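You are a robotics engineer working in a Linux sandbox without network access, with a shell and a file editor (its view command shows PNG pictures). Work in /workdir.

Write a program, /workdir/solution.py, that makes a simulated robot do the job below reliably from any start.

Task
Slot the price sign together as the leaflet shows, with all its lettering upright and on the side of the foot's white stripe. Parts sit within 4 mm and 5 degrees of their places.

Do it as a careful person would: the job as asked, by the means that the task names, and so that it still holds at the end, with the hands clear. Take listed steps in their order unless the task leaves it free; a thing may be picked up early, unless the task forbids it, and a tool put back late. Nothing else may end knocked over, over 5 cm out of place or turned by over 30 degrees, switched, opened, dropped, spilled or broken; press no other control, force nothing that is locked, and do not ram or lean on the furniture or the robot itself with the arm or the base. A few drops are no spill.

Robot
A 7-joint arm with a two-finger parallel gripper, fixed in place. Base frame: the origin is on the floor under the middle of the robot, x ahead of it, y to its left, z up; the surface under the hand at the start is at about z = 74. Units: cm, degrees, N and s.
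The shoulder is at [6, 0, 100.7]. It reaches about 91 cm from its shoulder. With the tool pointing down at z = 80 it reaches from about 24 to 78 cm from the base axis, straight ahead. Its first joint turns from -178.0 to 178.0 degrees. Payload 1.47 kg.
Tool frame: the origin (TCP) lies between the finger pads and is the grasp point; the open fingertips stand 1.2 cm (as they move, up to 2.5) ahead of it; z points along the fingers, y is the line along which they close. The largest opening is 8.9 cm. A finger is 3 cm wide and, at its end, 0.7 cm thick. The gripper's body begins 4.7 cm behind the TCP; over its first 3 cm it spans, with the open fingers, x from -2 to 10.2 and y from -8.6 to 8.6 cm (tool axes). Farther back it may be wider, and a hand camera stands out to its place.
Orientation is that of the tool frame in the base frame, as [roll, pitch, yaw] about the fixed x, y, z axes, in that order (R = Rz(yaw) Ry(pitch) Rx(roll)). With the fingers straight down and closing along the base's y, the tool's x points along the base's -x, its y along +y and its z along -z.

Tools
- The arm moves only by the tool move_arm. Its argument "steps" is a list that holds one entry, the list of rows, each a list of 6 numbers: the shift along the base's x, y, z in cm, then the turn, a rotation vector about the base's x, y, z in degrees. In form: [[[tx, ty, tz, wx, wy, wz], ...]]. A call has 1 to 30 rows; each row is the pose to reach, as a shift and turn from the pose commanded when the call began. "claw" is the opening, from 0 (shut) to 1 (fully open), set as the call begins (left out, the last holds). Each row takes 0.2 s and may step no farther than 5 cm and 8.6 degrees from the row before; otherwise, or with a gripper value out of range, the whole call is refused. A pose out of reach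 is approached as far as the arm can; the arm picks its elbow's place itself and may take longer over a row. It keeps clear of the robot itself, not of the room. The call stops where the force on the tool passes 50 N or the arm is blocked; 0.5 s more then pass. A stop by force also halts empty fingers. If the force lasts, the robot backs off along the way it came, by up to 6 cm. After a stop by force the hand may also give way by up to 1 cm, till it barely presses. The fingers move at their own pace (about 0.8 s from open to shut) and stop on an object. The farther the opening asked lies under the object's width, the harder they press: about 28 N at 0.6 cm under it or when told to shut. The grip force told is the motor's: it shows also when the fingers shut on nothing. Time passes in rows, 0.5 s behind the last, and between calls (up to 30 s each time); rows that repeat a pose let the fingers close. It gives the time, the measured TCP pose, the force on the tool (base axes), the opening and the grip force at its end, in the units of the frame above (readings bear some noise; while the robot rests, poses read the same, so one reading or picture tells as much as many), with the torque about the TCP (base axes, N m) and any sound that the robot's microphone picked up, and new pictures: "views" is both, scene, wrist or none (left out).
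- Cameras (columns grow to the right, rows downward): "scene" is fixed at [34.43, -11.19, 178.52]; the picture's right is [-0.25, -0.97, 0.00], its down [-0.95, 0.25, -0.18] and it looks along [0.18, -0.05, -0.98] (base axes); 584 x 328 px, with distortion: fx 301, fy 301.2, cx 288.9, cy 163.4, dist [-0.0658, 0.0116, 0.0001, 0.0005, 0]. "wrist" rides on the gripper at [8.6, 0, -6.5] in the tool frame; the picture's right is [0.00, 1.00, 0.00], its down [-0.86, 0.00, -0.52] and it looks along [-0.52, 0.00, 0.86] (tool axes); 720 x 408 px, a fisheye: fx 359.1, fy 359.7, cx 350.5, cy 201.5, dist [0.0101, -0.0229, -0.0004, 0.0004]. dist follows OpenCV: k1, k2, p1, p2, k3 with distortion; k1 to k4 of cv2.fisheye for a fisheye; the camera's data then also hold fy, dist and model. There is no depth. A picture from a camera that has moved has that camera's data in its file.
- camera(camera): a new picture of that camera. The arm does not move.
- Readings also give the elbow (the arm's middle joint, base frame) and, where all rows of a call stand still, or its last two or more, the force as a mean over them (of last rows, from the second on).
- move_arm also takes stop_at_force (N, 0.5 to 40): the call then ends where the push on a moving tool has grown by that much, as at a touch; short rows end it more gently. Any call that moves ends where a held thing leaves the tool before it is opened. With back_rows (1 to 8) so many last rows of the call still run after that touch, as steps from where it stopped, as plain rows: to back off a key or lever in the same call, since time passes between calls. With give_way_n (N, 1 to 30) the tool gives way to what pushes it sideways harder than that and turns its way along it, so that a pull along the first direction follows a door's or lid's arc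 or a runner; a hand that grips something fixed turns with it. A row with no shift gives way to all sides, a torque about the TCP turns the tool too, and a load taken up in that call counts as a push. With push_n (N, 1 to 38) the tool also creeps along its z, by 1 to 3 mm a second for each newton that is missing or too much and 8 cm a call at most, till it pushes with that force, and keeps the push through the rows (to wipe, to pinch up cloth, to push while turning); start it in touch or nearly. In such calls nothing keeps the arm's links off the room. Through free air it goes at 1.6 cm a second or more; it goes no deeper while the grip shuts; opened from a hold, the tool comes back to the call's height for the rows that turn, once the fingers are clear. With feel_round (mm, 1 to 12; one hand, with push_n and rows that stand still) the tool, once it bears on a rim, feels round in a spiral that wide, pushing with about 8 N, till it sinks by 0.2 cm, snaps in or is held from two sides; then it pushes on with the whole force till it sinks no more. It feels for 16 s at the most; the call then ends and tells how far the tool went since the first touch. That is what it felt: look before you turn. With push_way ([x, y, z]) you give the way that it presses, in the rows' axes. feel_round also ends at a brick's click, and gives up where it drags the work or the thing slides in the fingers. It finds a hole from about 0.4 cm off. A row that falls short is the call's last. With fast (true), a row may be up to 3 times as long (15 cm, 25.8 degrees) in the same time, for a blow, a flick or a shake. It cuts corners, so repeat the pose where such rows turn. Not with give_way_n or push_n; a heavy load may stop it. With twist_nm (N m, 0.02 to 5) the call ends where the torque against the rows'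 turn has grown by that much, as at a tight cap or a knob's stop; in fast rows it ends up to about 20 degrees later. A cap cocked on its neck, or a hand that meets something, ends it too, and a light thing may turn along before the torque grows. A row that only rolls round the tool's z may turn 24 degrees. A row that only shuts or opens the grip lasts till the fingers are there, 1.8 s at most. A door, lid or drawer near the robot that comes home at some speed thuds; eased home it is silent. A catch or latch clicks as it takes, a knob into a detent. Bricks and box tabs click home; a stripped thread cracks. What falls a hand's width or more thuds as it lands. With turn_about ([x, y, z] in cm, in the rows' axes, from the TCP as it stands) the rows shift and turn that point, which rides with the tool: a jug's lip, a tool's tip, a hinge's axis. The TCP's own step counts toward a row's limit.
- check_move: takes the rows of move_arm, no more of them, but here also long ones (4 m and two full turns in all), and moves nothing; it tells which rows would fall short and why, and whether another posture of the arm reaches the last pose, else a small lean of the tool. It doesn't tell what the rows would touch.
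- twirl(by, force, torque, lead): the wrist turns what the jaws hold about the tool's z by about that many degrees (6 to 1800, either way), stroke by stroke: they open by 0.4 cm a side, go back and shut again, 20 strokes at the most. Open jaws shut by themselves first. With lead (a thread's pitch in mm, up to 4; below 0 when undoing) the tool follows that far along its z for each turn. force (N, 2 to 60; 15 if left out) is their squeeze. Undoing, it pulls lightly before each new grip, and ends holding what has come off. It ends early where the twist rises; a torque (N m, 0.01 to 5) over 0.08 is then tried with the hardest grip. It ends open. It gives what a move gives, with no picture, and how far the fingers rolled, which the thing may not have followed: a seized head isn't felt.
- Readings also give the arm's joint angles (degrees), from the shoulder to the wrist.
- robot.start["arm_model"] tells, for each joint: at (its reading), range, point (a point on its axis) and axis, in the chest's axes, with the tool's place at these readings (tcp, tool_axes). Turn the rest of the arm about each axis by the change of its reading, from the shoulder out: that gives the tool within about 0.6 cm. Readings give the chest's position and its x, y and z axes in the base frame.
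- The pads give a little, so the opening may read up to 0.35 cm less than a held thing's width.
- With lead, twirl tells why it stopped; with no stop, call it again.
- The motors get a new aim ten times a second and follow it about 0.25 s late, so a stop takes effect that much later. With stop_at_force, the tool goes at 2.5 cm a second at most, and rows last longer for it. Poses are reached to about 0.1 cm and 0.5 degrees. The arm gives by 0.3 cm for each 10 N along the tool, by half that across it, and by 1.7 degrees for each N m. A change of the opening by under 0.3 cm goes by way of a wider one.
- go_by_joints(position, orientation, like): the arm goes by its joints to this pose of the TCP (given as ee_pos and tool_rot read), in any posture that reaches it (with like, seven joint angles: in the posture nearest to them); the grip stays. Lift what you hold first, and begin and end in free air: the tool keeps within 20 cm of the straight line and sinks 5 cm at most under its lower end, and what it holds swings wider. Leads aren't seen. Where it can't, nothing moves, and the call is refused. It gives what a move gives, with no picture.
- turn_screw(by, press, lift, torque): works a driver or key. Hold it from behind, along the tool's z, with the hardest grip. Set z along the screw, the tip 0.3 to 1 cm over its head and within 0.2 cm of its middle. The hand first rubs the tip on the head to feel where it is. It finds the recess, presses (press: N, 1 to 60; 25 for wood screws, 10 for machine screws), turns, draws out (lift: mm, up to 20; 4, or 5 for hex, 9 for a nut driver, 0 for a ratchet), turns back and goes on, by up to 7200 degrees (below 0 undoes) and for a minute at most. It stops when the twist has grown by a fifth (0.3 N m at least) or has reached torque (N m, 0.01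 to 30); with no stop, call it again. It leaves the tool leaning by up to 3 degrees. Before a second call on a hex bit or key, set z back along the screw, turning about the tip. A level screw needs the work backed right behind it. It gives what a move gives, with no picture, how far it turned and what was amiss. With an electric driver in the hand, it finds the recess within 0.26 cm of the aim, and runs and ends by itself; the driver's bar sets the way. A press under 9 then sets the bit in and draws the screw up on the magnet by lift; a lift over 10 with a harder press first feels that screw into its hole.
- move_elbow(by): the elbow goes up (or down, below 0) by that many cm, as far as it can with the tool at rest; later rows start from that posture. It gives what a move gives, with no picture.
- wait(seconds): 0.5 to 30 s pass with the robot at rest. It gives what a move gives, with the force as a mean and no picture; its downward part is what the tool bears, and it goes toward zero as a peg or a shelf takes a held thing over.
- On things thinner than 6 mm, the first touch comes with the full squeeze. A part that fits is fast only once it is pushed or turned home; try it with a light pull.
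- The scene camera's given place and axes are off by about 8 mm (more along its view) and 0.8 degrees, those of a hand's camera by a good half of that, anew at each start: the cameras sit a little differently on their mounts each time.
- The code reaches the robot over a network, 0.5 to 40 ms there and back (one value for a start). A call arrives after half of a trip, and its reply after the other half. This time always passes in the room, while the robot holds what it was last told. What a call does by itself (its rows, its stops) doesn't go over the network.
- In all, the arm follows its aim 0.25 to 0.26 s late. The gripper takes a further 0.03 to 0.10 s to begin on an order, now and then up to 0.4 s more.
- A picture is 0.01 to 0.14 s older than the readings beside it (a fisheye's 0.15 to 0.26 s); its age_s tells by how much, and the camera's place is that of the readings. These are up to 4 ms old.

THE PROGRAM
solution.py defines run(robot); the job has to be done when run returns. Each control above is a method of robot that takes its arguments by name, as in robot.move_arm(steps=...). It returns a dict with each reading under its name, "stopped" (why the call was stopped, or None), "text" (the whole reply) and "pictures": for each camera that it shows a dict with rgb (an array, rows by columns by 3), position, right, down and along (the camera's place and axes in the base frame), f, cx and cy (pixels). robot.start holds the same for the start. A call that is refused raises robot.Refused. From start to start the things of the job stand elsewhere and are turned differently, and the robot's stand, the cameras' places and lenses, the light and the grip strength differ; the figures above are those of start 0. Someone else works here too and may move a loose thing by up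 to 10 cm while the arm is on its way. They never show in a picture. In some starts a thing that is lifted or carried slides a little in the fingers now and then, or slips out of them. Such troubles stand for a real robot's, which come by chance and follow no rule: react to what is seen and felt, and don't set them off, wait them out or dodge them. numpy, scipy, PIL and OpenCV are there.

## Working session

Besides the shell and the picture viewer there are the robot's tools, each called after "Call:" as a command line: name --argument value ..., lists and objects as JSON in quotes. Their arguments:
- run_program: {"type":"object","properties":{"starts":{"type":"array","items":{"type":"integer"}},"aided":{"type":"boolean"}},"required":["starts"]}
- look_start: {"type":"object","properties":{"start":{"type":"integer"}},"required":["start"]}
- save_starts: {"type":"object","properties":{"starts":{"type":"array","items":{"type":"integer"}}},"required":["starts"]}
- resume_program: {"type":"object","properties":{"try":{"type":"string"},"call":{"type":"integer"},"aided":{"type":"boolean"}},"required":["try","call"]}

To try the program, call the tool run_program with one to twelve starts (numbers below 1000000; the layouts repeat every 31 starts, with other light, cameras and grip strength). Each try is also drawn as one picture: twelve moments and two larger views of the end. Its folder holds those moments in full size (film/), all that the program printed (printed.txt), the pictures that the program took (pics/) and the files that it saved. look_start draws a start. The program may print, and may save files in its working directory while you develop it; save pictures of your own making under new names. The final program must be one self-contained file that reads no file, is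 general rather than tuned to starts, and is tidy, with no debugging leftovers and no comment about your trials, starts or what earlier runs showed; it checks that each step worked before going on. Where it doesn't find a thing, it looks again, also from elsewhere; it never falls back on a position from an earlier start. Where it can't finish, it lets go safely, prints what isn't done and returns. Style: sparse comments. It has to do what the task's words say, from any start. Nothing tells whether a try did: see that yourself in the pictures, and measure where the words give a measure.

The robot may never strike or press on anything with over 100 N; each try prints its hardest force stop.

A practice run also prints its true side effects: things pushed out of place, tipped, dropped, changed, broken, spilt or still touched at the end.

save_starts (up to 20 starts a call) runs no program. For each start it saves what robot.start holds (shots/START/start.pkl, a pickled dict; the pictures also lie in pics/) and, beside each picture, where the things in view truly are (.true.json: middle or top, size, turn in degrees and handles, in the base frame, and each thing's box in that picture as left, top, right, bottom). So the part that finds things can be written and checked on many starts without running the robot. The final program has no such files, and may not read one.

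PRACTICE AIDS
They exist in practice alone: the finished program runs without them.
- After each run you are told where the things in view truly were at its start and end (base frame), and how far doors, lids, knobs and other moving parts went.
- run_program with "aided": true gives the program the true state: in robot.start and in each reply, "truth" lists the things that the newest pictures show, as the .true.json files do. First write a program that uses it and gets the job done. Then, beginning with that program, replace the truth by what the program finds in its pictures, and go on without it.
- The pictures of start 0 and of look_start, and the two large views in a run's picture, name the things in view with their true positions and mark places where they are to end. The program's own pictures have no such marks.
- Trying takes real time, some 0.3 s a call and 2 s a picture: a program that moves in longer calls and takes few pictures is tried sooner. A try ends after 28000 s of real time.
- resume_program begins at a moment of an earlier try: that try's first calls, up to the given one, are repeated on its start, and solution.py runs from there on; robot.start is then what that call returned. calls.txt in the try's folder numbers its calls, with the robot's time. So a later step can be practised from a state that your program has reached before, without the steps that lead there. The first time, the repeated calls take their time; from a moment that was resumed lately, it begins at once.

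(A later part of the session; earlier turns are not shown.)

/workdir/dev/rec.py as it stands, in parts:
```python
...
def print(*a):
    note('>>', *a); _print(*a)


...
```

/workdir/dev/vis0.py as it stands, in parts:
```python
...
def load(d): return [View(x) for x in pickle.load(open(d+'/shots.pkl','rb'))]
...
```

```bash
cd /workdir; sed -n 1400,1830p solution.py
```

```text
                      (0.3, 0.15, 0.3, 0.3, 0.2, 0.3), 0, boxes, view.tool)
            fits.append((fit.met / (fit.seen + 4) - 0.03 * np.sqrt(norm(slide)), fit))
            if fit.match > 0.75 and norm(slide) < 1:
                break
        best = max(fits, key=lambda option: option[0])[1]
        if best.seen > 25 and best.met > 0.75 * best.seen:
            return placed(hold, apply(inv(view.tool), best.pose[:3, 3])), False
        return hold, best.seen > 25 and best.met < 0.6 * best.seen

    def check_hold(self, view, goal):
        """Follow the held part if it has slid in the fingers. For the sign, the hold has to be nearly as planned."""
        if abs(self.arm.opening - self.width) > 0.35:
            raise Trouble(f"the {self.held.name} has slipped")
        seen, askew = self.see_held(view, self.seen_hold)
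        slid = (seen - self.seen_hold)[:3, 3] * [1, 0, 1]
        slid *= norm(slid) > 0.2 if self.held.kind == "upright" else abs(slid) > [0.35, 0, 0.2]
        self.hold, self.seen_hold = shift(*slid) @ self.hold, shift(*slid) @ self.seen_hold
        self.arm.load = apply(self.hold, self.held.shape.corners)
        if goal.foot and (askew or norm(slid) > 2.6):
            raise Trouble(f"the {self.held.name} has slid too far")

    def find_sign(self):
        foot, before = self.scene.foot, self.scene.foot.pose
        views = self.look_at(before[:3, 3], range(0, 360, 45), 15, 40)
        if not views or self.scene.update(views, [foot], self.screens):
            self.scene.put(foot, before)
            raise Trouble("the foot is no longer where it was")

    # Taking and putting

    def approach(self, part, goals):
        """Plan a grip and check the part from above it, again if the part has moved. None if there is no grip."""
        arm = self.arm
        for _ in range(3):
            plan, planned = self.planner.plan(part, goals), part.pose
            if plan is None:
                break
            tool = self.planner.attempt = part.pose @ plan.rock @ plan.grip.pose
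            back, up = (0, 8) if tool[2, 2] > -0.85 else (7, 19) if part.kind == "header" else (0, 6.5)
            lookout = arm.within_reach(shift(*tool[:2, 0] * back, up) @ tool, min(2.0, arm.slack(tool)))
            view = arm.travel(lookout, plan.joints, plan.opening, look=True)
            if view.pose[2, 2] > -0.5 or not self.scene.confirm(part, [view]):
                self.insist_on(part, self.look_round(part.pose[:3, 3]))
                arm.travel(lookout, plan.joints, plan.opening)
            distance, angle = apart(planned, part.pose)
            if distance < 0.5 and angle < 3:
                break
        return plan

    def take(self, part, goals):
        """Pick the part up with a hold that suits one of the goals; False if there is no such hold."""
        arm = self.arm
        for _ in range(2):
            plan = self.approach(part, goals)
            if plan is None:
                return False
            pose = part.pose @ plan.rock
            tool, up = pose @ plan.grip.pose, pose[:3, :3] @ part.pose[2, :3]
            above = arm.within_reach(shift(*4 * up) @ tool, 0.3)
            arm.ease(above)
            if arm.feel(arm.aim @ inv(above) @ tool, 4) and apart(arm.tool, tool)[0] > 0.25:
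                arm.move(above)
                raise Trouble(f"the fingers met something on the way to the {part.name}")
            view = arm.grip(0, look=True)
            excess = arm.opening - plan.grip.width
            if abs(excess) < (0.1 if part.kind == "upright" else 0.15 + 0.03 * plan.grip.width):
                self.held, self.width, part.pose = part, arm.opening, None
                self.planner.attempt, self.planner.failures = None, []
                self.hold = self.squared(inv(arm.tool) @ pose)
                self.seen_hold = self.see_held(view, self.hold)[0]
                arm.load = apply(self.hold, part.shape.corners)
                self.set_ceiling()
                arm.slide(1.5 * up, pace=1)
                return True
            arm.grip(plan.opening)
            arm.move(above)
            if part.kind != "upright" or abs(excess) > 0.3:
                break
            # Only its width tells which of an upright's faces is up.
            part.pose = part.pose @ turn("z", 90)
        raise Trouble(f"the fingers did not get the {part.name} squarely")

    @staticmethod
    def squared(hold):
        """The hold as the closed pads force it: centred between them and flat against them."""
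        axis = hold[:3, abs(hold[1, :3]).argmax()]
        hold = spin(np.degrees(np.cross(axis, [0, np.sign(axis[1]), 0]))) @ hold
        return shift(y=-hold[1, 3]) @ hold

    def set_ceiling(self):
        tops = [apply(part.pose, part.shape.corners)[:, 2].max() for part in self.scene.known]
        self.arm.ceiling = max([TABLE + CLUTTER] + [top + 2.5 for top in tops])

    def lookout(self, goal, joints):
        """A pose beside the socket's mouth from which the held part doesn't hide the sign."""
        arm = self.arm
        tool = arm.within_reach(shift(z=goal.depth + 3) @ goal.pose @ inv(self.hold), 0.5)
        ways = [-tool[:2, 2]] if self.held.kind == "upright" else [goal.pose[:2, 1], -goal.pose[:2, 1]]
        for way in sorted(ways, key=lambda way: way @ tool[:2, 3]) if goal.foot else ():
            path = [shift(*way / norm(way) * step) @ tool for step in (3, 5.5, 8)]
            if (arm.slack(path[-1]) > 0.5 and arm.follow(joints, path + arm.ladder(path[-1])) is not None
                    and arm.depth_at_back(*arm.outline(path[-1])) < 0
                    and all(gap_to(*arm.outline(pose), self.scene.boxes()) > 0.8 for pose in path)):
                return path[-1]
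        return tool

    def sight(self, goals, again):
        """Go to the easiest of the goals and check the hold and the sign from beside it."""
        arm, scene = self.arm, self.scene
        for attempt in range(2):
            _, goal, joints = self.planner.choose_goal(self.held, goals, inv(self.hold), self.width)
            if goal is None:
                raise Trouble(f"the {self.held.name} can't be brought to its place")
            lookout = self.lookout(goal, joints)
            if again and not attempt and apart(arm.tool, lookout)[0] < 15 and apart(arm.tool, lookout)[1] < 30:
                view = arm.move(placed(lookout, [*arm.aim[:2, 3], lookout[2, 3]]), lookout, look=True)
            else:
                view = arm.travel(lookout, joints, look=True)
            self.check_hold(view, goal)
            if not goal.foot:
                break
            fit = scene.fit(scene.foot, [view], 0.3, screens=self.screens)
            if fit.good and (again or attempt or apart(scene.foot.pose, fit.pose)[0] > 0.25):
                scene.put(scene.foot, fit.pose)
            if fit.good or attempt:
                break
            self.find_sign()
        return goal

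    def put(self, goals):
        """Carry the held part to the easiest of the goals, lower it in and let go."""
        step = 0.22 if self.held.kind in BAYS else 0.4
        for attempt, (x, y) in enumerate([(0, 0), (0, 0), (0, 1), (0, -1), (1, 0), (-1, 0)]):
            goal = self.sight(goals, attempt > 0)
            try:
                if self.lower(goal._replace(place=shift(x * step, y * step) @ goal.place)):
                    return self.let_go(goal)
            except Trouble:
                # What slips out over its socket may well have slid home.
                if goal.foot and "left the tool" in (self.arm.stopped or ""):
                    return self.let_go(goal)
                raise
        raise Trouble(f"the {self.held.name} would not go in")

    def lower(self, goal):
        """Feel the held part down into its socket; False, and raised again, if it stays on the rim or misses."""
        arm, seat = self.arm, goal.pose @ inv(self.hold)
        above, short = shift(z=goal.depth + 0.6) @ seat, stop_short(self.held, goal, seat)
        caught = goal.depth - TENON - 1 if goal.foot and self.held.kind in BAYS else 1.2
        weight, height, halts = arm.force[2], goal.depth + 0.6, []
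        arm.ease(above)
        while height > -1 and len(halts) < 6 and not (len(halts) > 2 and halts[-3] - halts[-1] < 0.04):
            if goal.depth and height > goal.depth + 0.2:
                arm.slide((0, 0, -1.3), guard=3.5, pace=0.25)
            elif height > short + 1.2:
                arm.slide((0, 0, short + 0.7 - height), guard=4, pace=0.35)
            else:
                arm.slide((0, 0, (short or -1.2) - height), guard=5 if goal.foot else 2.5, pace=0.3, rest=2 * bool(short))
            height = arm.tool[2, 3] - seat[2, 3]
            if height < short + 0.25 and (arm.stopped or short):
                return True
            if arm.stopped:
                halts.append(height)
                arm.slide((0, 0, -0.3), rest=3)
                arm.slide((*np.clip(arm.force[:2] * 0.05, -0.15, 0.15), 0.15), rest=1)
        if height > caught:
            self.check_hold(arm.move(arm.aim, look=True), goal)
            height = (arm.tool @ self.hold - goal.pose)[2, 3]
        if -1 < height < caught:
            return True
        arm.slide((0, 0, 0.9), pace=0.5, rest=4)
        if arm.force[2] < weight - 2:
            arm.slide((0, 0, -0.9), pace=0.3)
            return True
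        arm.slide((0, 0, above[2, 3] + 1 - arm.aim[2, 3]))
        return False

    def let_go(self, goal):
        arm, part = self.arm, self.held
        arm.grip(min(8.8, self.width + (1.2 if part.kind in BAYS and goal.foot else 2.4)))
        self.held, arm.load = None, np.zeros((0, 3))
        self.scene.put(part, goal.pose)
        self.set_ceiling()
        arm.slide((0, 0, 4), pace=1.5)

    def set_aside(self, part, spots):
        if not self.take(part, spots):
            raise Trouble(f"the {part.name} is out of reach")
        self.put(spots)

    def free_hand(self):
        """Set down whatever is still in the hand, turning it as little as possible."""
        arm, part = self.arm, self.held
        if not part:
            return
        view = arm.grip(0, look=True)
        if arm.opening < 0.3:
            self.held, arm.load = None, np.zeros((0, 3))
            return
        self.width = arm.opening
        self.check_hold(view, Goal(None))
        up, hand = (arm.tool @ self.hold)[2], inv(self.hold)
        groups = sorted(stages(part), key=lambda attitudes: min(norm((attitude[2] - up)[:3]) for attitude in attitudes))
        spots = (spot for attitudes in groups for spot in self.planner.spots(part, arm.tool, attitudes))
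        spots = first(16, (spot for spot in spots if self.planner.goal_cost(part, spot, hand, self.width) < 3))
        with contextlib.suppress(Bump):
            goal = self.sight(spots + [Goal(part.last_pose)], False)
            arm.move(shift(z=-1.5) @ goal.pose @ inv(self.hold), guard=3, pace=0.4)
        self.let_go(Goal(arm.tool @ self.hold))

    def shove(self, part, push):
        """Push a part that the fingers can't get round to a freer place, and find it again."""
        arm, (tool, step, joints, rolls) = self.arm, push
        self.planner.attempt = tool
        arm.travel(shift(z=3) @ tool, joints, opening=0)
        if not arm.feel(tool, 3, pace=0.4) or apart(arm.tool, tool)[0] < 0.4:
            if rolls:
                arm.rub(step, 5)
            else:
                arm.feel(shift(*step) @ arm.aim, 5 if part.kind != "header" else 9, pace=0.5)
                arm.slide(-0.5 * step / norm(step))
        arm.slide((0, 0, 3), pace=1.5)
        part.pose, part.last_pose = None, shift(*step) @ part.pose
        self.planner.note_failure()
        self.survey()

    # The foot

    def sign_cost(self, pose):
        """How awkward the steps that are left would be with the foot at this pose."""
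        worst, foot = 0, Part("foot", FOOT, "foot", pose)
        for (part, *_), place in self.steps_left[::-1]:
            usual = [grip for grip in grips(part) if grip.seats and grip.cost < 2 and suits(part, part.shape.at_rest, grip)]
            holds = self.planner.holds(part, seat_goals(part, foot, place), usual)
            worst = max(worst, min([grip.cost for grip in holds], default=np.inf))
            if worst == np.inf:
                break
        return worst

    def hook(self, foot, side):
        """The tool with a finger corner at the mouth of each of the two close mortises."""
        return foot @ shift(BAYS["price"], 0, FOOT.half[2]) @ hand_at(side, 45, 0, 0) @ shift(1.5, 0, -finger_reach(6.7))

    def foot_moves(self, boxes):
        """Poses to which the foot can be drawn with nothing in its way, the nearest first."""
        foot = self.scene.foot.pose
        toward = heading_of(self.arm.shoulder - foot[:3, 3])
        rim = FOOT.edges[FOOT.edges[:, 0, 2] == FOOT.half[2], 0][::2] * [1, 1, 0]
        least = min(1.2, gap_to(apply(foot, rim), 0, boxes) - 0.3)
        moves = grid(np.arange(2.0, 24, 1.5), (0, -25, 25, -50, 50, -85, 85, 180), (0, -12, 12, -25, 25))
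        for distance, way, yaw in sorted(moves, key=lambda move: move[0] + abs(move[2]) / 5):
            step = (turn("z", toward + way) @ shift(distance))[:3, 3]
            path = [shift(*step * k) @ foot @ turn("z", yaw * k) for k in (0.25, 0.5, 0.75, 1)]
            if (self.arm.slack(path[-1] @ shift(7.75, 0, 24) @ DOWN) > -3
                    and self.planner.on_free_table(apply(path[-1], rim * 0.8))
                    and all(gap_to(apply(pose, rim), least, boxes) > 0 for pose in path)):
                yield path[-1]

    def better_foot_pose(self, boxes):
        for pose in self.foot_moves(boxes):
            way = pose[:3, 3] - self.scene.foot.pose[:3, 3]
            if self.sign_cost(shift(*-1.5 * way / norm(way)) @ pose) < 0.2 and self.sign_cost(pose) < 0.2:
                return pose
        return None

    def draw_foot(self, target):
        scene, arm, foot = self.scene, self.arm, self.scene.foot
        before, boxes = foot.pose, scene.boxes(foot)
        side = min((90, -90), key=lambda side: sum(
            self.planner.awkwardness(self.hook(pose, side), 2, 6.7, boxes) + arm.posture(self.hook(pose, side))[1]
            for pose in (before, target)))
        view = arm.travel(arm.within_reach(shift(z=12) @ self.hook(before, side), 1), opening=6.7, look=True)
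        if not scene.confirm(foot, [view]) or apart(before, foot.pose)[0] > 1:
            raise Trouble("the foot is no longer where it was")
        above = shift(z=0.8) @ self.hook(foot.pose, side)
        arm.ease(above)
        arm.slide((0, 0, -2.2), guard=3, pace=0.4)
        if arm.stopped and arm.tool[2, 3] < above[2, 3] - 1.3:
            arm.grip(5.7)
            grasp = arm.aim
            arm.move(target @ inv(foot.pose) @ arm.aim, guard=20, pace=0.6)
            scene.put(foot, arm.tool @ inv(grasp) @ foot.pose)
            arm.grip(6.7)
        arm.slide((0, 0, 3))
        self.find_sign()

    def make_foot_handy(self):
        """Draw the empty foot to where the arm can reach every place on it."""
        scene = self.scene
        for _ in range(4):
            if self.sign_cost(scene.foot.pose) < 0.6:
                return
            target = self.better_foot_pose(scene.boxes(scene.foot))
            if target is not None:
                self.draw_foot(target)
                continue
            target = self.better_foot_pose(scene.boxes(scene.foot, scene.header))
            if target is None:
                return
            spots = self.planner.spots(scene.header, scene.header.pose, [ALONE], [(target, FOOT.half + 2)])
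            self.set_aside(scene.header, first(40, spots))

    # The steps

    def fetch(self, parts, place):
        """End with one of these parts in the hand, held so that it can go to its place."""
        scene, planner = self.scene, self.planner
        goals = seat_goals(parts[0], scene.foot, place)

        def effort(part):
            plan, gap = planner.plan(part, goals), scene.gap(part, scene.foot)
            return gap > 0.5, (plan.cost if plan else 99) + gap / 10

        for _ in range(7):
            loose = [part for part in parts if part.loose and part.pose is not None]
            for part in sorted(loose, key=effort) if loose[1:] else loose:
                self.read_facing(part)
                if part.facing_known and self.take(part, goals):
                    return goals
                if move := planner.staging(part, goals) or planner.clearing(part):
                    self.set_aside(*move)
                    break
                if push := planner.shove(part):
                    self.shove(part, push)
                    break
            else:
                raise Trouble(f"the {parts[0].name} is {'out of reach' if loose else 'not to be found'}")
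        raise Trouble(f"the {parts[0].name} can't be taken the right way round")

    def install(self):
        if not self.scene.seated:
            if all(self.scene.gap(part, self.scene.foot) > 0.5 for part in self.scene.known if part.kind == "upright"):
                self.make_foot_handy()
            # From the far mortise to the near one, so that no upright stands in the way of the next.
            toward = apply(inv(self.scene.foot.pose), self.arm.shoulder)[0]
            self.steps[:3] = sorted(self.steps[:3], key=lambda step: step[1][0, 3] * toward)
        parts, place = self.steps_left[0]
        goals = self.fetch(parts, place)
        part = self.held
        self.put(goals)
        part.place, part.checked = place, False
        self.scene.put(self.scene.foot, self.scene.foot.pose)

    def press(self, part, seen):
        """Press the part down with shut fingers; an upright is first pinched straight by its tenon."""
        arm, foot, pinch = self.arm, self.scene.foot.pose, part.kind == "upright"
        top = placed(foot, [*part.pose[:2, 3], seen[2, 3] + part.shape.half[2] + 0.5])
        across = 90 * (pinch and abs(seen[:3, 2] @ foot[:3, 0]) > abs(seen[:3, 2] @ foot[:3, 1]))
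        tools = [top @ hand_at(across + heading, lean, 0, finger_drop(0, lean))
                 for lean in ((0,) if part.kind in BAYS else (0, 25)) for heading in (0, 180)]
        lift = shift(z=arm.ceiling - top[2, 3])
        options = [(*arm.posture(lift @ tool), tool) for tool in tools if arm.depth_at_back(*arm.outline(tool)) < 0]
        joints, _, tool = min(options, key=lambda option: option[1], default=(None, 0, None))
        if joints is None:
            return
        arm.travel(lift @ tool, joints, 4 * pinch)
        if not arm.feel(tool, 5, pace=0.35):
            arm.grip(0)
            arm.feel(shift(z=-3) @ tool, 8, pace=0.3)
            arm.grip(4 * pinch)
        arm.move(lift @ tool, pace=1.5)

    def mend(self, part):
        """Look closely at a doubtful part and press it home. A new one that is well out of place is loose again."""
        scene = self.scene
        for presses_left in (2, 1, 0):
            views = self.look_round(part.pose[:3, 3])
            if not scene.confirm(scene.foot, views):
                raise Trouble("the foot is no longer where it was")
            misfit, seen = scene.misfit(part, views)
            if misfit < 1 or seen is None or not presses_left:
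                break
            self.press(part, seen)
        if misfit > 2.5 and not part.checked:
            part.place, part.pose = None, seen
            raise Trouble(f"the {part.name} is not in its place")
        if misfit > 1 and not part.checked:
            self.faults.add(part)

    def check(self):
        """See that the newest part sits home and that the uprights still stand straight."""
        scene, foot, views = self.scene, self.scene.foot, []
        doubtful = [part for part in scene.seated if not part.checked or part.kind == "upright" and self.steps_left]
        for slant, asides in ((40, (0, -25, 25)), (28, (-45, 45))):
            if doubtful:
                azimuths = heading_of(foot.pose[:2, 1]) + grid((0, 180), asides).sum(1)
                views += self.look_at(apply(foot.pose, np.array([0, 0, 8.0])), azimuths, slant, 32)
                if scene.confirm(foot, views):
                    doubtful = [part for part in doubtful if scene.misfit(part, views)[0] > 0.8]
        for part in doubtful:
            self.mend(part)
        for part in scene.seated:
            part.checked = True

    def run(self):
        setbacks, unsure = [], True
        while self.steps_left or not self.scene.header.checked:
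            try:
                if unsure:
                    self.free_hand()
                    self.survey()
                    unsure = False
                if all(part.checked for part in self.scene.seated):
                    self.install()
                else:
                    self.check()
            except Exception as trouble:
                unsure = True
                self.planner.note_failure()
                setbacks.append(sum(part.checked for part in self.scene.seated))
                if setbacks.count(setbacks[-1]) > SETBACKS_PER_STEP or len(setbacks) > SETBACKS_IN_ALL:
                    return self.give_up(trouble)
        for part in self.faults:
            print(f"Not done: the {part.name} may not sit fully home.")

    def give_up(self, trouble):
        for action in (self.free_hand, self.free_hand, self.arm.rise):
                action()
        missing = [parts[0].name for parts, _ in self.steps_left]
        print(f"Not done: {trouble}. Missing from the sign: {', '.join(missing) or 'nothing, but it is unchecked'}.")


def run(robot):
    Job(robot).run()
```

```bash
cd /workdir; head -30 runs/030_start108/calls.txt | cut -c1-220; cat runs/03[012]_start*/calls.txt | sed -E 's/[-0-9.]+//g' | cut -c1-160 | sort | uniq -c | sort -rn | head -30
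```

```text
1 4.3 s go_by_joints
2 5.4 s move_arm
3 7.7 s go_by_joints
4 8.9 s move_arm
5 11.8 s go_by_joints
6 13.0 s move_arm
7 16.2 s go_by_joints
8 17.3 s move_arm
9 29.8 s go_by_joints
10 35.8 s move_arm
11 37.2 s move_arm
12 39.7 s go_by_joints
13 42.3 s go_by_joints
14 48.3 s move_arm
15 53.0 s move_arm
16 54.3 s go_by_joints
17 55.6 s go_by_joints
18 59.3 s move_arm
19 61.7 s move_arm
20 63.7 s move_arm
21 64.8 s move_arm
22 66.7 s move_arm
23 68.0 s move_arm
24 68.9 s move_arm
25 70.7 s move_arm
26 72.5 s go_by_joints
27 73.7 s move_arm
28 77.5 s go_by_joints
29 83.5 s move_arm
30 85.5 s move_arm
   8364   s move_arm
   2833   s go_by_joints
```

View /workdir/runs/030_start108/film.png

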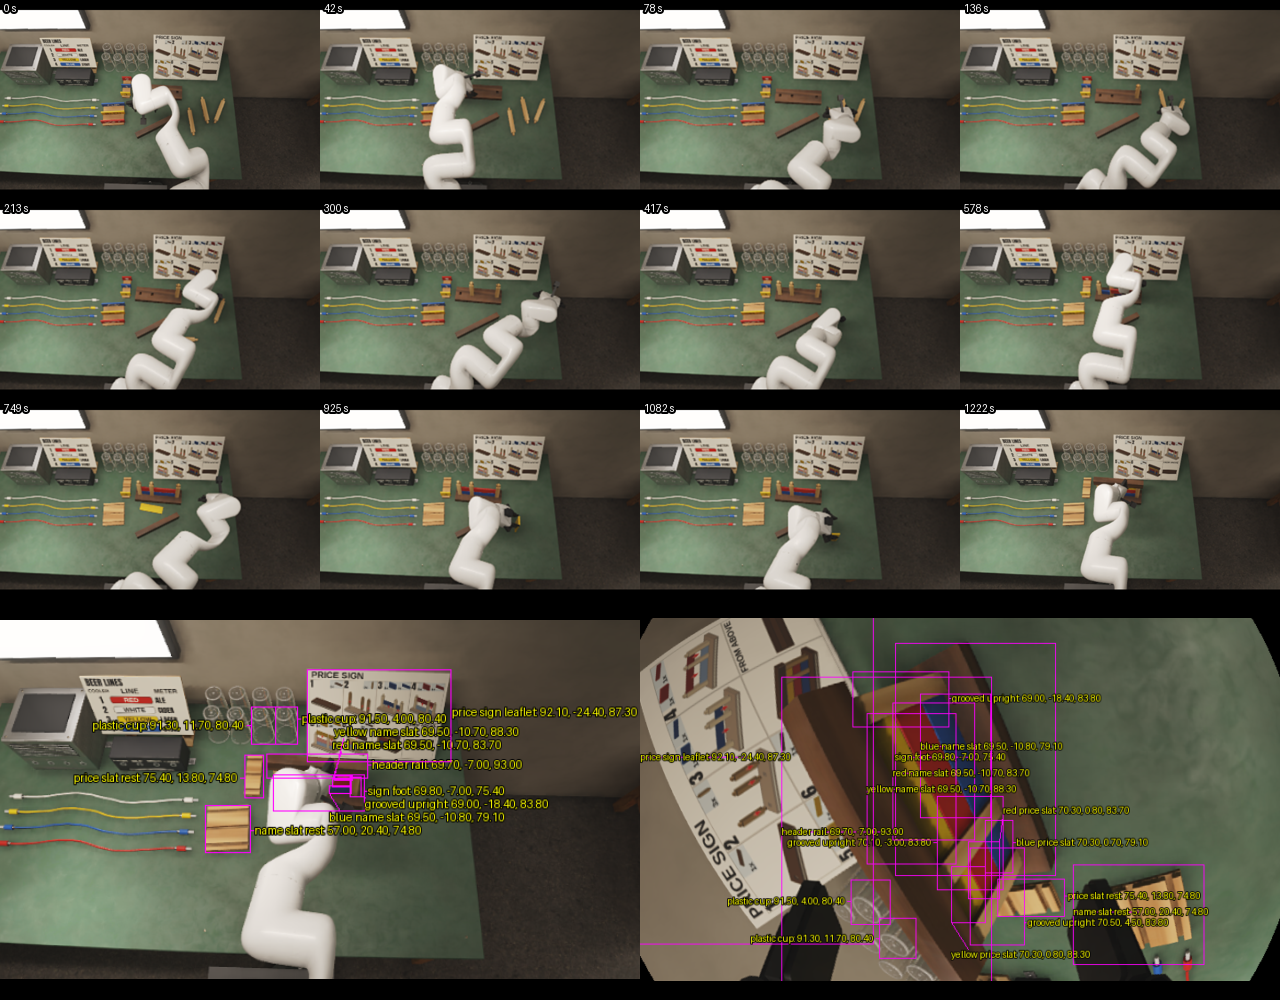

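```bash
cd /workdir; cat runs/030_start108/pics/$(ls runs/030_start108/pics | grep wrist.json | sed -n 2p) | head -c 600; echo; python3 - <<'E'
import glob,json,numpy as np
for d in sorted(glob.glob('runs/03[012]_start*')):
    fs=sorted(glob.glob(d+'/pics/*_wrist.json'))
    P=[np.array(json.load(open(f)).get('position',[0,0,0])) for f in fs]
    ref=P[1]
    hits=[f.split('/')[-1][:3] for f,p in zip(fs,P) if np.linalg.norm(p-ref)<0.7]
    print(d,len(open(d+'/calls.txt').readlines()),hits)
E
```

```text
{"position": [59.91, 13.9, 118.23], "right": [-0.0014, -1.0, -0.0028], "down": [-1.0, 0.0014, 0.0023], "along": [-0.0023, 0.0028, -1.0], "f": 359.1, "cx": 350.5, "cy": 201.5, "fy": 359.7, "dist": [0.0101, -0.0229, -0.0004, 0.0004], "model": "fisheye", "age_s": 0.223}
runs/030_start100 420 ['002', '097', '346', '376', '437']
runs/030_start101 237 ['002']
runs/030_start102 280 ['002']
runs/030_start103 331 ['002', '153', '182']
runs/030_start104 284 ['002', '070', '142']
runs/030_start105 280 ['002']
runs/030_start106 299 ['002', '063']
runs/030_start107 288 ['002']
runs/030_start108 496 ['002', '100', '316', '347', '385', '432']
runs/030_start109 270 ['002']
runs/030_start110 288 ['002']
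runs/030_start111 280 ['002']
runs/031_start112 289 ['002']
runs/031_start113 328 ['002', '126']
runs/031_start114 294 ['002']
runs/031_start115 307 ['002', '135']
runs/031_start116 257 ['002']
runs/031_start117 373 ['002', '099', '128', '193', '292']
runs/031_start118 254 ['002', '135']
runs/031_start119 303 ['002', '088']
runs/031_start120 406 ['002', '048', '339', '385']
runs/031_start121 409 ['002', '233', '348']
runs/031_start122 252 ['002', '124']
runs/031_start123 300 ['002']
runs/032_start11164 274 ['002']
runs/032_start124 399 ['002', '041', '280', '307', '419']
runs/032_start125 276 ['002']
runs/032_start126 263 ['002']
runs/032_start127 424 ['002', '277', '306', '331']
runs/032_start128 372 ['002', '098']
runs/032_start129 275 ['002']
runs/032_start130 324 ['002', '036']
runs/032_start13175 286 ['002']
runs/032_start5131 262 ['002', '069']
runs/032_start7142 279 ['002']
runs/032_start9153 238 ['002']
```

Call:
run_program --starts '[20011,31415,42424,53197,64008,75319,86420,97531,108642,219753,320864,431975]'

```text
start 20011: the program ran to its end; ended at 635 s after 276 calls; force stops 0; side effects: none; picture: runs/033_start20011/film.png
truly, at the start (base frame, cm): sign foot middle [69.5, -19.6, 75.4], turned 70.0 degrees; grooved upright middle [65.3, -40.0, 75.1], turned -89.0 degrees; grooved upright middle [53.8, -44.7, 75.1], turned -89.0 degrees; grooved upright middle [48.0, -51.6, 75.1], turned -98.0 degrees; blue name slat middle [49.4, 5.0, 76.9], turned -62.0 degrees; red name slat middle [39.7, -0.2, 76.9], turned -62.0 degrees; yellow name slat middle [44.6, 2.4, 76.9], turned -62.0 degrees; blue price slat middle [70.1, 4.9, 76.9], turned -89.0 degrees; red price slat middle [75.6, 5.0, 76.9], turned -89.0 degrees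; yellow price slat middle [64.6, 4.8, 76.9], turned -89.0 degrees; header rail middle [48.2, -22.4, 76.2], turned -80.0 degrees; name slat rest middle [44.6, 2.4, 74.8], turned -62.0 degrees
truly, at the end (base frame, cm): sign foot middle [66.2, -18.6, 75.4], turned 71.0 degrees; grooved upright middle [70.0, -7.7, 83.8], turned 71.0 degrees; grooved upright middle [67.5, -14.8, 83.8], turned 71.0 degrees; grooved upright middle [62.4, -29.5, 83.8], turned 71.0 degrees; blue name slat middle [65.0, -22.1, 79.1], turned 71.0 degrees; red name slat middle [65.0, -22.1, 83.7], turned 71.0 degrees; yellow name slat middle [65.0, -22.1, 88.3], turned 71.0 degrees; blue price slat middle [68.7, -11.3, 79.1], turned 71.0 degrees; red price slat middle [68.7, -11.3, 83.7], turned 71.0 degrees; yellow price slat middle [68.7, -11.2, 88.3], turned 71.0 degrees; header rail middle [66.2, -18.6, 93.0], turned 71.0 degrees; name slat rest middle [44.5, 2.4, 74.8], turned -62.0 degrees; price slat rest middle [70.0, 4.9, 74.8], turned -89.0 degrees; plastic cup middle [91.5, -6.0, 80.4], turned 90.0 degrees; plastic cup middle [91.3, 1.7, 80.4], turned 130.0 degrees

start 31415: the program ran to its end; ended at 786 s after 334 calls; force stops 0; side effects: none; picture: runs/033_start31415/film.png
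truly, at the start (base frame, cm): sign foot middle [66.4, -9.7, 75.4], turned 105.0 degrees; grooved upright middle [59.0, -30.4, 75.1], turned -92.0 degrees; grooved upright middle [60.4, -36.4, 75.1], turned -93.0 degrees; grooved upright middle [66.3, -43.8, 75.1], turned -105.0 degrees; blue name slat middle [51.5, 13.1, 76.9], turned -116.0 degrees; red name slat middle [41.6, 17.9, 76.9], turned -116.0 degrees; yellow name slat middle [46.6, 15.5, 76.9], turned -116.0 degrees; blue price slat middle [67.8, 20.1, 76.9], turned -115.0 degrees; red price slat middle [72.8, 17.7, 76.9], turned -115.0 degrees; yellow price slat middle [62.8, 22.4, 76.9], turned -115.0 degrees; header rail middle [40.5, -5.0, 76.2], turned 2.0 degrees
truly, at the end (base frame, cm): sign foot middle [66.4, -9.7, 75.4], turned 105.0 degrees; grooved upright middle [69.3, -20.9, 83.8], turned 105.0 degrees; grooved upright middle [63.5, 1.4, 83.8], turned 105.0 degrees; grooved upright middle [65.3, -5.9, 83.8], turned 105.0 degrees; blue name slat middle [67.3, -13.4, 79.1], turned 105.0 degrees; red name slat middle [67.3, -13.3, 83.7], turned 105.0 degrees; yellow name slat middle [67.3, -13.4, 88.3], turned 105.0 degrees; blue price slat middle [64.4, -2.2, 79.1], turned 105.0 degrees; red price slat middle [64.4, -2.2, 83.7], turned 105.0 degrees; yellow price slat middle [64.4, -2.3, 88.3], turned 105.0 degrees; header rail middle [66.4, -9.7, 93.1], turned 105.0 degrees; price sign leaflet middle [90.8, -26.8, 87.3], turned -90.0 degrees; name slat rest middle [46.6, 15.5, 74.8], turned -116.0 degrees

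start 42424: the program ran to its end; ended at 687 s after 295 calls; force stops 0; side effects: none; picture: runs/033_start42424/film.png
truly, at the start (base frame, cm): sign foot middle [69.5, -19.6, 75.4], turned 70.0 degrees; grooved upright middle [65.3, -40.0, 75.1], turned -89.0 degrees; grooved upright middle [53.8, -44.7, 75.1], turned -89.0 degrees; grooved upright middle [48.0, -51.6, 75.1], turned -98.0 degrees; blue name slat middle [49.4, 5.0, 76.9], turned -62.0 degrees; red name slat middle [39.7, -0.2, 76.9], turned -62.0 degrees; yellow name slat middle [44.6, 2.4, 76.9], turned -62.0 degrees; blue price slat middle [70.1, 4.9, 76.9], turned -89.0 degrees; red price slat middle [75.6, 5.0, 76.9], turned -89.0 degrees; yellow price slat middle [64.6, 4.8, 76.9], turned -89.0 degrees; header rail middle [48.2, -22.4, 76.2], turned -80.0 degrees; name slat rest middle [44.6, 2.4, 74.8], turned -62.0 degrees; price slat rest middle [70.1, 4.9, 74.8], turned -89.0 degrees; red line plug middle [50.0, 23.4, 74.8], turned -18.0 degrees; blue line plug middle [55.4, 23.4, 74.8], turned -18.0 degrees
truly, at the end (base frame, cm): sign foot middle [66.2, -18.6, 75.4], turned 71.0 degrees; grooved upright middle [70.0, -7.7, 83.8], turned 71.0 degrees; grooved upright middle [67.6, -14.8, 83.8], turned 70.0 degrees; grooved upright middle [62.4, -29.4, 83.8], turned 71.0 degrees; blue name slat middle [65.0, -22.1, 79.1], turned 71.0 degrees; red name slat middle [65.0, -22.1, 83.7], turned 70.0 degrees; yellow name slat middle [65.0, -22.1, 88.3], turned 71.0 degrees; blue price slat middle [68.8, -11.3, 79.1], turned 71.0 degrees; red price slat middle [68.8, -11.2, 83.7], turned 71.0 degrees; yellow price slat middle [68.8, -11.3, 88.3], turned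 71.0 degrees; header rail middle [66.2, -18.6, 93.0], turned 71.0 degrees; name slat rest middle [44.5, 2.4, 74.8], turned -62.0 degrees; price slat rest middle [70.0, 4.9, 74.8], turned -89.0 degrees; plastic cup middle [91.5, -6.0, 80.4], turned 90.0 degrees; plastic cup middle [91.3, 1.7, 80.4], turned 130.0 degrees

start 53197: the program ran to its end; ended at 873 s after 371 calls; force stops 0; side effects: none; picture: runs/033_start53197/film.png
truly, at the start (base frame, cm): sign foot middle [61.7, -22.1, 75.4], turned -77.0 degrees; grooved upright middle [66.4, -43.3, 75.1], turned -95.0 degrees; grooved upright middle [56.2, -48.9, 75.1], turned -87.0 degrees; grooved upright middle [57.8, -59.9, 75.1], turned -77.0 degrees; blue name slat middle [60.1, 3.9, 76.9], turned -81.0 degrees; red name slat middle [49.3, 2.2, 76.9], turned -81.0 degrees; yellow name slat middle [54.7, 3.0, 76.9], turned -81.0 degrees; blue price slat middle [72.3, -0.7, 76.9], turned -91.0 degrees; red price slat middle [77.8, -0.8, 76.9], turned -91.0 degrees; yellow price slat middle [66.8, -0.7, 76.9], turned -91.0 degrees; header rail middle [45.1, -27.2, 76.2], turned -105.0 degrees; name slat rest middle [54.7, 3.0, 74.8], turned -81.0 degrees; red line plug middle [50.0, 18.4, 74.8], turned -18.0 degrees; blue line plug middle [55.4, 18.4, 74.8], turned -18.0 degrees; yellow line plug middle [60.8, 18.4, 74.8], turned -18.0 degrees; price slat rest middle [72.3, -0.7, 74.8], turned -91.0 degrees
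truly, at the end (base frame, cm): sign foot middle [61.6, -22.1, 75.4], turned -77.0 degrees; grooved upright middle [62.5, -26.0, 83.8], turned 103.0 degrees; grooved upright middle [64.2, -33.3, 83.8], turned 103.0 degrees; grooved upright middle [59.0, -10.8, 83.8], turned 103.0 degrees; blue name slat middle [60.8, -18.5, 79.1], turned -77.0 degrees; red name slat middle [60.8, -18.5, 83.7], turned -77.0 degrees; yellow name slat middle [60.8, -18.4, 88.3], turned -77.0 degrees; blue price slat middle [63.4, -29.6, 79.1], turned -77.0 degrees; red price slat middle [63.4, -29.6, 83.7], turned -77.0 degrees; yellow price slat middle [63.4, -29.6, 88.3], turned -77.0 degrees; header rail middle [61.6, -22.1, 93.1], turned -77.0 degrees; name slat rest middle [54.7, 3.0, 74.8], turned -81.0 degrees; price sign leaflet middle [90.5, -38.3, 87.3], turned -85.0 degrees; price slat rest middle [72.1, -0.8, 74.8], turned -90.0 degrees

start 64008: the program ran to its end; ended at 690 s after 294 calls; force stops 0; side effects: none; picture: runs/033_start64008/film.png
truly, at the start (base frame, cm): sign foot middle [68.2, -18.0, 75.4], turned -87.0 degrees; grooved upright middle [52.9, -29.3, 75.1], turned -120.0 degrees; grooved upright middle [52.9, -42.1, 75.1], turned -89.0 degrees; grooved upright middle [57.2, -50.2, 75.1], turned -72.0 degrees; blue name slat middle [51.6, 7.2, 76.9], turned -97.0 degrees; red name slat middle [40.7, 8.6, 76.9], turned -97.0 degrees; yellow name slat middle [46.1, 7.9, 76.9], turned -97.0 degrees; blue price slat middle [75.1, 5.0, 76.9], turned -78.0 degrees; red price slat middle [80.5, 6.1, 76.9], turned -78.0 degrees; yellow price slat middle [69.7, 3.9, 76.9], turned -78.0 degrees; header rail middle [41.1, -13.0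, 76.2], turned 154.0 degrees
truly, at the end (base frame, cm): sign foot middle [64.9, -17.1, 75.4], turned -87.0 degrees; grooved upright middle [65.4, -28.6, 83.8], turned 93.0 degrees; grooved upright middle [65.0, -21.0, 83.8], turned 92.0 degrees; grooved upright middle [64.4, -5.5, 83.8], turned 93.0 degrees; blue name slat middle [64.7, -13.3, 79.1], turned -87.0 degrees; red name slat middle [64.7, -13.3, 83.7], turned -88.0 degrees; yellow name slat middle [64.7, -13.3, 88.3], turned -88.0 degrees; blue price slat middle [65.2, -24.8, 79.1], turned -87.0 degrees; red price slat middle [65.2, -24.8, 83.7], turned -88.0 degrees; yellow price slat middle [65.2, -24.8, 88.3], turned -87.0 degrees; header rail middle [64.9, -17.0, 93.0], turned -87.0 degrees; price sign leaflet middle [86.4, -33.2, 87.3], turned -93.0 degrees; name slat rest middle [46.2, 7.9, 74.8], turned -97.0 degrees; price slat rest middle [74.9, 4.9, 74.8], turned -78.0 degrees

start 75319: the program ran to its end; ended at 629 s after 299 calls; force stops 0; side effects: none; picture: runs/033_start75319/film.png
truly, at the start (base frame, cm): sign foot middle [68.4, -18.9, 75.4], turned -80.0 degrees; grooved upright middle [50.3, -37.4, 75.1], turned -119.0 degrees; grooved upright middle [61.0, -46.8, 75.1], turned -93.0 degrees; grooved upright middle [51.2, -53.8, 75.1], turned -99.0 degrees; blue name slat middle [57.9, -1.2, 76.9], turned -89.0 degrees; red name slat middle [46.9, -1.4, 76.9], turned -89.0 degrees; yellow name slat middle [52.4, -1.3, 76.9], turned -89.0 degrees; blue price slat middle [76.3, 1.8, 76.9], turned -94.0 degrees; red price slat middle [81.8, 1.4, 76.9], turned -94.0 degrees; yellow price slat middle [70.8, 2.3, 76.9], turned -94.0 degrees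; header rail middle [41.0, -23.1, 76.2], turned 24.0 degrees; red line plug middle [50.0, 23.4, 74.8], turned -18.0 degrees; name slat rest middle [52.4, -1.3, 74.8], turned -89.0 degrees; blue line plug middle [55.4, 23.4, 74.8], turned -18.0 degrees; yellow line plug middle [60.8, 23.4, 74.8], turned -18.0 degrees
truly, at the end (base frame, cm): sign foot middle [65.0, -17.8, 75.4], turned -92.0 degrees; grooved upright middle [64.9, -21.8, 83.8], turned -92.0 degrees; grooved upright middle [64.6, -29.3, 83.8], turned 88.0 degrees; grooved upright middle [65.5, -6.3, 83.8], turned 88.0 degrees; blue name slat middle [65.1, -14.1, 79.1], turned -92.0 degrees; red name slat middle [65.2, -14.0, 83.7], turned -92.0 degrees; yellow name slat middle [65.2, -14.1, 88.3], turned -92.0 degrees; blue price slat middle [64.7, -25.6, 79.1], turned -92.0 degrees; red price slat middle [64.7, -25.5, 83.7], turned -92.0 degrees; yellow price slat middle [64.8, -25.6, 88.3], turned -92.0 degrees; header rail middle [65.1, -17.8, 93.0], turned -92.0 degrees; name slat rest middle [52.3, -1.3, 74.8], turned -89.0 degrees; price slat rest middle [76.2, 1.8, 74.8], turned -94.0 degrees; price sign leaflet middle [89.8, -33.6, 87.3], turned -87.0 degrees

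start 86420: the program ran to its end; ended at 585 s after 267 calls; force stops 0; side effects: none; picture: runs/033_start86420/film.png
truly, at the start (base frame, cm): sign foot middle [64.5, -18.7, 75.4], turned -167.0 degrees; grooved upright middle [59.7, -36.9, 75.1], turned -100.0 degrees; grooved upright middle [50.5, -47.5, 75.1], turned -62.0 degrees; grooved upright middle [57.5, -56.5, 75.1], turned -89.0 degrees; blue name slat middle [62.8, -0.7, 76.9], turned -92.0 degrees; red name slat middle [51.8, -0.3, 76.9], turned -92.0 degrees; yellow name slat middle [57.3, -0.5, 76.9], turned -92.0 degrees; blue price slat middle [74.5, 2.3, 76.9], turned -100.0 degrees; red price slat middle [79.9, 1.4, 76.9], turned -100.0 degrees; yellow price slat middle [69.1, 3.2, 76.9], turned -100.0 degrees; header rail middle [36.8, -21.5, 76.2], turned -93.0 degrees; red line plug middle [50.0, 18.4, 74.8], turned -18.0 degrees; blue line plug middle [55.4, 18.4, 74.8], turned -18.0 degrees; name slat rest middle [57.3, -0.5, 74.8], turned -92.0 degrees; yellow line plug middle [60.8, 18.4, 74.8], turned -18.0 degrees; white line plug middle [66.2, 18.4, 74.8], turned -18.0 degrees
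truly, at the end (base frame, cm): sign foot middle [64.5, -18.7, 75.4], turned -167.0 degrees; grooved upright middle [75.7, -16.1, 83.8], turned 12.0 degrees; grooved upright middle [60.6, -19.6, 83.8], turned 13.0 degrees; grooved upright middle [53.3, -21.2, 83.8], turned -167.0 degrees; blue name slat middle [68.2, -17.8, 79.1], turned -167.0 degrees; red name slat middle [68.2, -17.8, 83.7], turned -167.0 degrees; yellow name slat middle [68.1, -17.9, 88.3], turned -167.0 degrees; blue price slat middle [56.9, -20.4, 79.1], turned -167.0 degrees; red price slat middle [57.0, -20.4, 83.7], turned -167.0 degrees; yellow price slat middle [56.9, -20.4, 88.3], turned -167.0 degrees; header rail middle [64.5, -18.7, 93.0], turned -167.0 degrees; name slat rest middle [57.3, -0.5, 74.8], turned -92.0 degrees; price slat rest middle [74.3, 2.4, 74.8], turned -100.0 degrees; plastic cup middle [91.5, -11.0, 80.4], turned 90.0 degrees; plastic cup middle [91.3, -3.3, 80.4], turned 130.0 degrees; plastic cup middle [91.1, 4.4, 80.4], turned 170.0 degrees

start 97531: the program ran to its end; ended at 874 s after 391 calls; force stops 0; side effects: none; picture: runs/033_start97531/film.png
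truly, at the start (base frame, cm): sign foot middle [54.1, -12.0, 75.4], turned -90.0 degrees; grooved upright middle [59.8, -31.1, 75.1], turned -86.0 degrees; grooved upright middle [58.3, -38.8, 75.1], turned -95.0 degrees; grooved upright middle [56.5, -47.2, 75.1], turned -94.0 degrees; blue name slat middle [60.9, 14.0, 76.9], turned -88.0 degrees; red name slat middle [49.9, 13.7, 76.9], turned -88.0 degrees; yellow name slat middle [55.4, 13.9, 76.9], turned -88.0 degrees; blue price slat middle [72.3, 3.4, 76.9], turned -86.0 degrees; red price slat middle [77.8, 3.8, 76.9], turned -86.0 degrees; yellow price slat middle [66.9, 3.0, 76.9], turned -86.0 degrees; header rail middle [38.0, -18.4, 76.2], turned 118.0 degrees; red line plug middle [50.0, 28.4, 74.8], turned -18.0 degrees; blue line plug middle [55.4, 28.4, 74.8], turned -18.0 degrees; yellow line plug middle [60.8, 28.4, 74.8], turned -18.0 degrees; name slat rest middle [55.4, 13.9, 74.8], turned -88.0 degrees; white line plug middle [66.2, 28.4, 74.8], turned -18.0 degrees
truly, at the end (base frame, cm): sign foot middle [54.2, -12.0, 75.4], turned -90.0 degrees; grooved upright middle [54.2, -0.5, 83.8], turned -90.0 degrees; grooved upright middle [54.1, -23.5, 83.8], turned 90.0 degrees; grooved upright middle [54.2, -16.0, 83.8], turned 90.0 degrees; blue name slat middle [54.2, -8.3, 79.1], turned -90.0 degrees; red name slat middle [54.2, -8.2, 83.7], turned -90.0 degrees; yellow name slat middle [54.2, -8.3, 88.3], turned -90.0 degrees; blue price slat middle [54.2, -19.7, 79.1], turned -90.0 degrees; red price slat middle [54.2, -19.8, 83.7], turned -90.0 degrees; yellow price slat middle [54.2, -19.8, 88.3], turned -90.0 degrees; header rail middle [54.2, -12.1, 93.0], turned -90.0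 degrees; price slat rest middle [71.9, 3.3, 74.8], turned -86.0 degrees; plastic cup middle [91.5, -1.0, 80.4], turned 90.0 degrees; name slat rest middle [55.0, 13.9, 74.8], turned -88.0 degrees; plastic cup middle [91.3, 6.7, 80.4], turned 130.0 degrees; price sign leaflet middle [87.7, -34.2, 87.3], turned -103.0 degrees

start 108642: the program ran to its end; ended at 694 s after 302 calls; force stops 0; side effects: none; picture: runs/033_start108642/film.png
truly, at the start (base frame, cm): sign foot middle [66.7, -21.1, 75.4], turned -77.0 degrees; grooved upright middle [47.0, -33.6, 75.1], turned -57.0 degrees; grooved upright middle [53.2, -44.4, 75.1], turned -84.0 degrees; grooved upright middle [65.4, -52.4, 75.1], turned -74.0 degrees; blue name slat middle [51.4, 5.8, 76.9], turned -99.0 degrees; red name slat middle [40.5, 7.6, 76.9], turned -99.0 degrees; yellow name slat middle [46.0, 6.7, 76.9], turned -99.0 degrees; blue price slat middle [70.1, 6.1, 76.9], turned -70.0 degrees; red price slat middle [75.3, 7.9, 76.9], turned -70.0 degrees; yellow price slat middle [64.9, 4.2, 76.9], turned -70.0 degrees; header rail middle [41.4, -15.4, 76.2], turned 162.0 degrees; name slat rest middle [46.0, 6.7, 74.8], turned -99.0 degrees; price slat rest middle [70.1, 6.1, 74.8], turned -70.0 degrees
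truly, at the end (base frame, cm): sign foot middle [62.1, -19.6, 75.4], turned -77.0 degrees; grooved upright middle [64.6, -30.8, 83.8], turned 103.0 degrees; grooved upright middle [63.0, -23.6, 83.8], turned 103.0 degrees; grooved upright middle [59.5, -8.4, 83.8], turned 103.0 degrees; blue name slat middle [61.2, -16.0, 79.1], turned -77.0 degrees; red name slat middle [61.2, -16.0, 83.7], turned -77.0 degrees; yellow name slat middle [61.3, -16.0, 88.3], turned -77.0 degrees; blue price slat middle [63.8, -27.2, 79.1], turned -77.0 degrees; red price slat middle [63.8, -27.2, 83.7], turned -78.0 degrees; yellow price slat middle [63.7, -27.2, 88.3], turned -77.0 degrees; header rail middle [62.1, -19.7, 93.0], turned -77.0 degrees; price sign leaflet middle [87.5, -37.5, 87.3], turned -86.0 degrees; name slat rest middle [45.9, 6.7, 74.8], turned -99.0 degrees

start 219753: the program ran to its end; ended at 557 s after 256 calls; force stops 0; side effects: none; picture: runs/033_start219753/film.png
truly, at the start (base frame, cm): sign foot middle [61.8, -21.8, 75.4], turned 144.0 degrees; grooved upright middle [60.5, -39.7, 75.1], turned -104.0 degrees; grooved upright middle [59.4, -47.1, 75.1], turned -93.0 degrees; grooved upright middle [59.2, -55.9, 75.1], turned -94.0 degrees; blue name slat middle [58.9, 7.4, 76.9], turned -96.0 degrees; red name slat middle [47.9, 8.5, 76.9], turned -96.0 degrees; yellow name slat middle [53.4, 7.9, 76.9], turned -96.0 degrees; blue price slat middle [73.7, 1.1, 76.9], turned -96.0 degrees; red price slat middle [79.2, 0.5, 76.9], turned -96.0 degrees; yellow price slat middle [68.2, 1.7, 76.9], turned -96.0 degrees; header rail middle [39.7, -27.3, 76.2], turned 71.0 degrees
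truly, at the end (base frame, cm): sign foot middle [61.8, -21.8, 75.4], turned 144.0 degrees; grooved upright middle [71.1, -28.6, 83.8], turned 144.0 degrees; grooved upright middle [58.5, -19.5, 83.8], turned -36.0 degrees; grooved upright middle [52.4, -15.1, 83.8], turned -36.0 degrees; blue name slat middle [64.8, -24.0, 79.1], turned 144.0 degrees; red name slat middle [64.8, -24.0, 83.7], turned 144.0 degrees; yellow name slat middle [64.8, -24.0, 88.3], turned 144.0 degrees; blue price slat middle [55.5, -17.3, 79.1], turned 144.0 degrees; red price slat middle [55.5, -17.2, 83.7], turned 144.0 degrees; yellow price slat middle [55.5, -17.3, 88.3], turned 144.0 degrees; header rail middle [61.8, -21.8, 93.0], turned 144.0 degrees; price sign leaflet middle [89.2, -33.5, 87.3], turned -86.0 degrees

start 320864: the program ran to its end; ended at 654 s after 297 calls; force stops 0; side effects: none; picture: runs/033_start320864/film.png
truly, at the start (base frame, cm): sign foot middle [54.3, -0.1, 75.4], turned 2.0 degrees; grooved upright middle [63.7, -29.6, 75.1], turned -84.0 degrees; grooved upright middle [58.8, -35.5, 75.1], turned -96.0 degrees; grooved upright middle [66.1, -46.2, 75.1], turned -105.0 degrees; blue name slat middle [61.6, 16.3, 76.9], turned -100.0 degrees; red name slat middle [50.7, 18.2, 76.9], turned -100.0 degrees; yellow name slat middle [56.1, 17.3, 76.9], turned -100.0 degrees; blue price slat middle [74.8, 17.1, 76.9], turned -71.0 degrees; red price slat middle [80.0, 18.9, 76.9], turned -71.0 degrees; yellow price slat middle [69.6, 15.3, 76.9], turned -71.0 degrees; header rail middle [56.7, -14.7, 76.2], turned -174.0 degrees; name slat rest middle [56.1, 17.3, 74.8], turned -100.0 degrees; red line plug middle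 [50.0, 33.4, 74.8], turned -18.0 degrees; blue line plug middle [55.4, 33.4, 74.8], turned -18.0 degrees
truly, at the end (base frame, cm): sign foot middle [54.3, -0.1, 75.4], turned 2.0 degrees; grooved upright middle [65.8, 0.3, 83.8], turned 2.0 degrees; grooved upright middle [58.3, 0.0, 83.8], turned 2.0 degrees; grooved upright middle [42.7, -0.6, 83.8], turned -178.0 degrees; blue name slat middle [50.5, -0.3, 79.1], turned 2.0 degrees; red name slat middle [50.6, -0.3, 83.7], turned 2.0 degrees; yellow name slat middle [50.5, -0.3, 88.3], turned 2.0 degrees; blue price slat middle [62.0, 0.2, 79.1], turned 3.0 degrees; red price slat middle [62.1, 0.2, 83.7], turned 2.0 degrees; yellow price slat middle [62.0, 0.2, 88.3], turned 2.0 degrees; header rail middle [54.3, -0.1, 93.0], turned 2.0 degrees; price sign leaflet middle [87.1, -28.2, 87.3], turned -88.0 degrees; plastic cup middle [91.5, 4.0, 80.4], turned 90.0 degrees; price slat rest middle [74.5, 17.0, 74.8], turned -71.0 degrees; plastic cup middle [91.3, 11.7, 80.4], turned 130.0 degrees

start 431975: the program ran to its end; ended at 741 s after 340 calls; force stops 0; side effects: none; picture: runs/033_start431975/film.png
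truly, at the start (base frame, cm): sign foot middle [73.8, -17.9, 75.4], turned -94.0 degrees; grooved upright middle [65.5, -40.2, 75.1], turned -88.0 degrees; grooved upright middle [59.6, -46.7, 75.1], turned -89.0 degrees; grooved upright middle [67.2, -52.3, 75.1], turned -84.0 degrees; blue name slat middle [53.0, 7.2, 76.9], turned -93.0 degrees; red name slat middle [42.0, 7.6, 76.9], turned -93.0 degrees; yellow name slat middle [47.5, 7.4, 76.9], turned -93.0 degrees; blue price slat middle [69.4, 8.6, 76.9], turned -82.0 degrees; red price slat middle [74.9, 9.3, 76.9], turned -82.0 degrees; yellow price slat middle [64.0, 7.8, 76.9], turned -82.0 degrees; header rail middle [47.7, -26.0, 76.2], turned 41.0 degrees
truly, at the end (base frame, cm): sign foot middle [66.1, -15.9, 75.4], turned -95.0 degrees; grooved upright middle [65.1, -27.3, 83.8], turned 85.0 degrees; grooved upright middle [65.8, -19.8, 83.8], turned 85.0 degrees; grooved upright middle [67.2, -4.4, 83.8], turned -95.0 degrees; blue name slat middle [66.4, -12.1, 79.1], turned -95.0 degrees; red name slat middle [66.4, -12.1, 83.7], turned -95.0 degrees; yellow name slat middle [66.5, -12.1, 88.3], turned -95.0 degrees; blue price slat middle [65.4, -23.5, 79.1], turned -95.0 degrees; red price slat middle [65.5, -23.5, 83.7], turned -95.0 degrees; yellow price slat middle [65.5, -23.6, 88.3], turned -95.0 degrees; header rail middle [66.1, -15.9, 93.0], turned -95.0 degrees; name slat rest middle [47.4, 7.4, 74.8], turned -92.0 degrees; price slat rest middle [69.4, 8.6, 74.8], turned -82.0 degrees; plastic cup middle [91.5, -6.0, 80.4], turned 90.0 degrees; price sign leaflet middle [91.9, -32.5, 87.3], turned -90.0 degrees
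```

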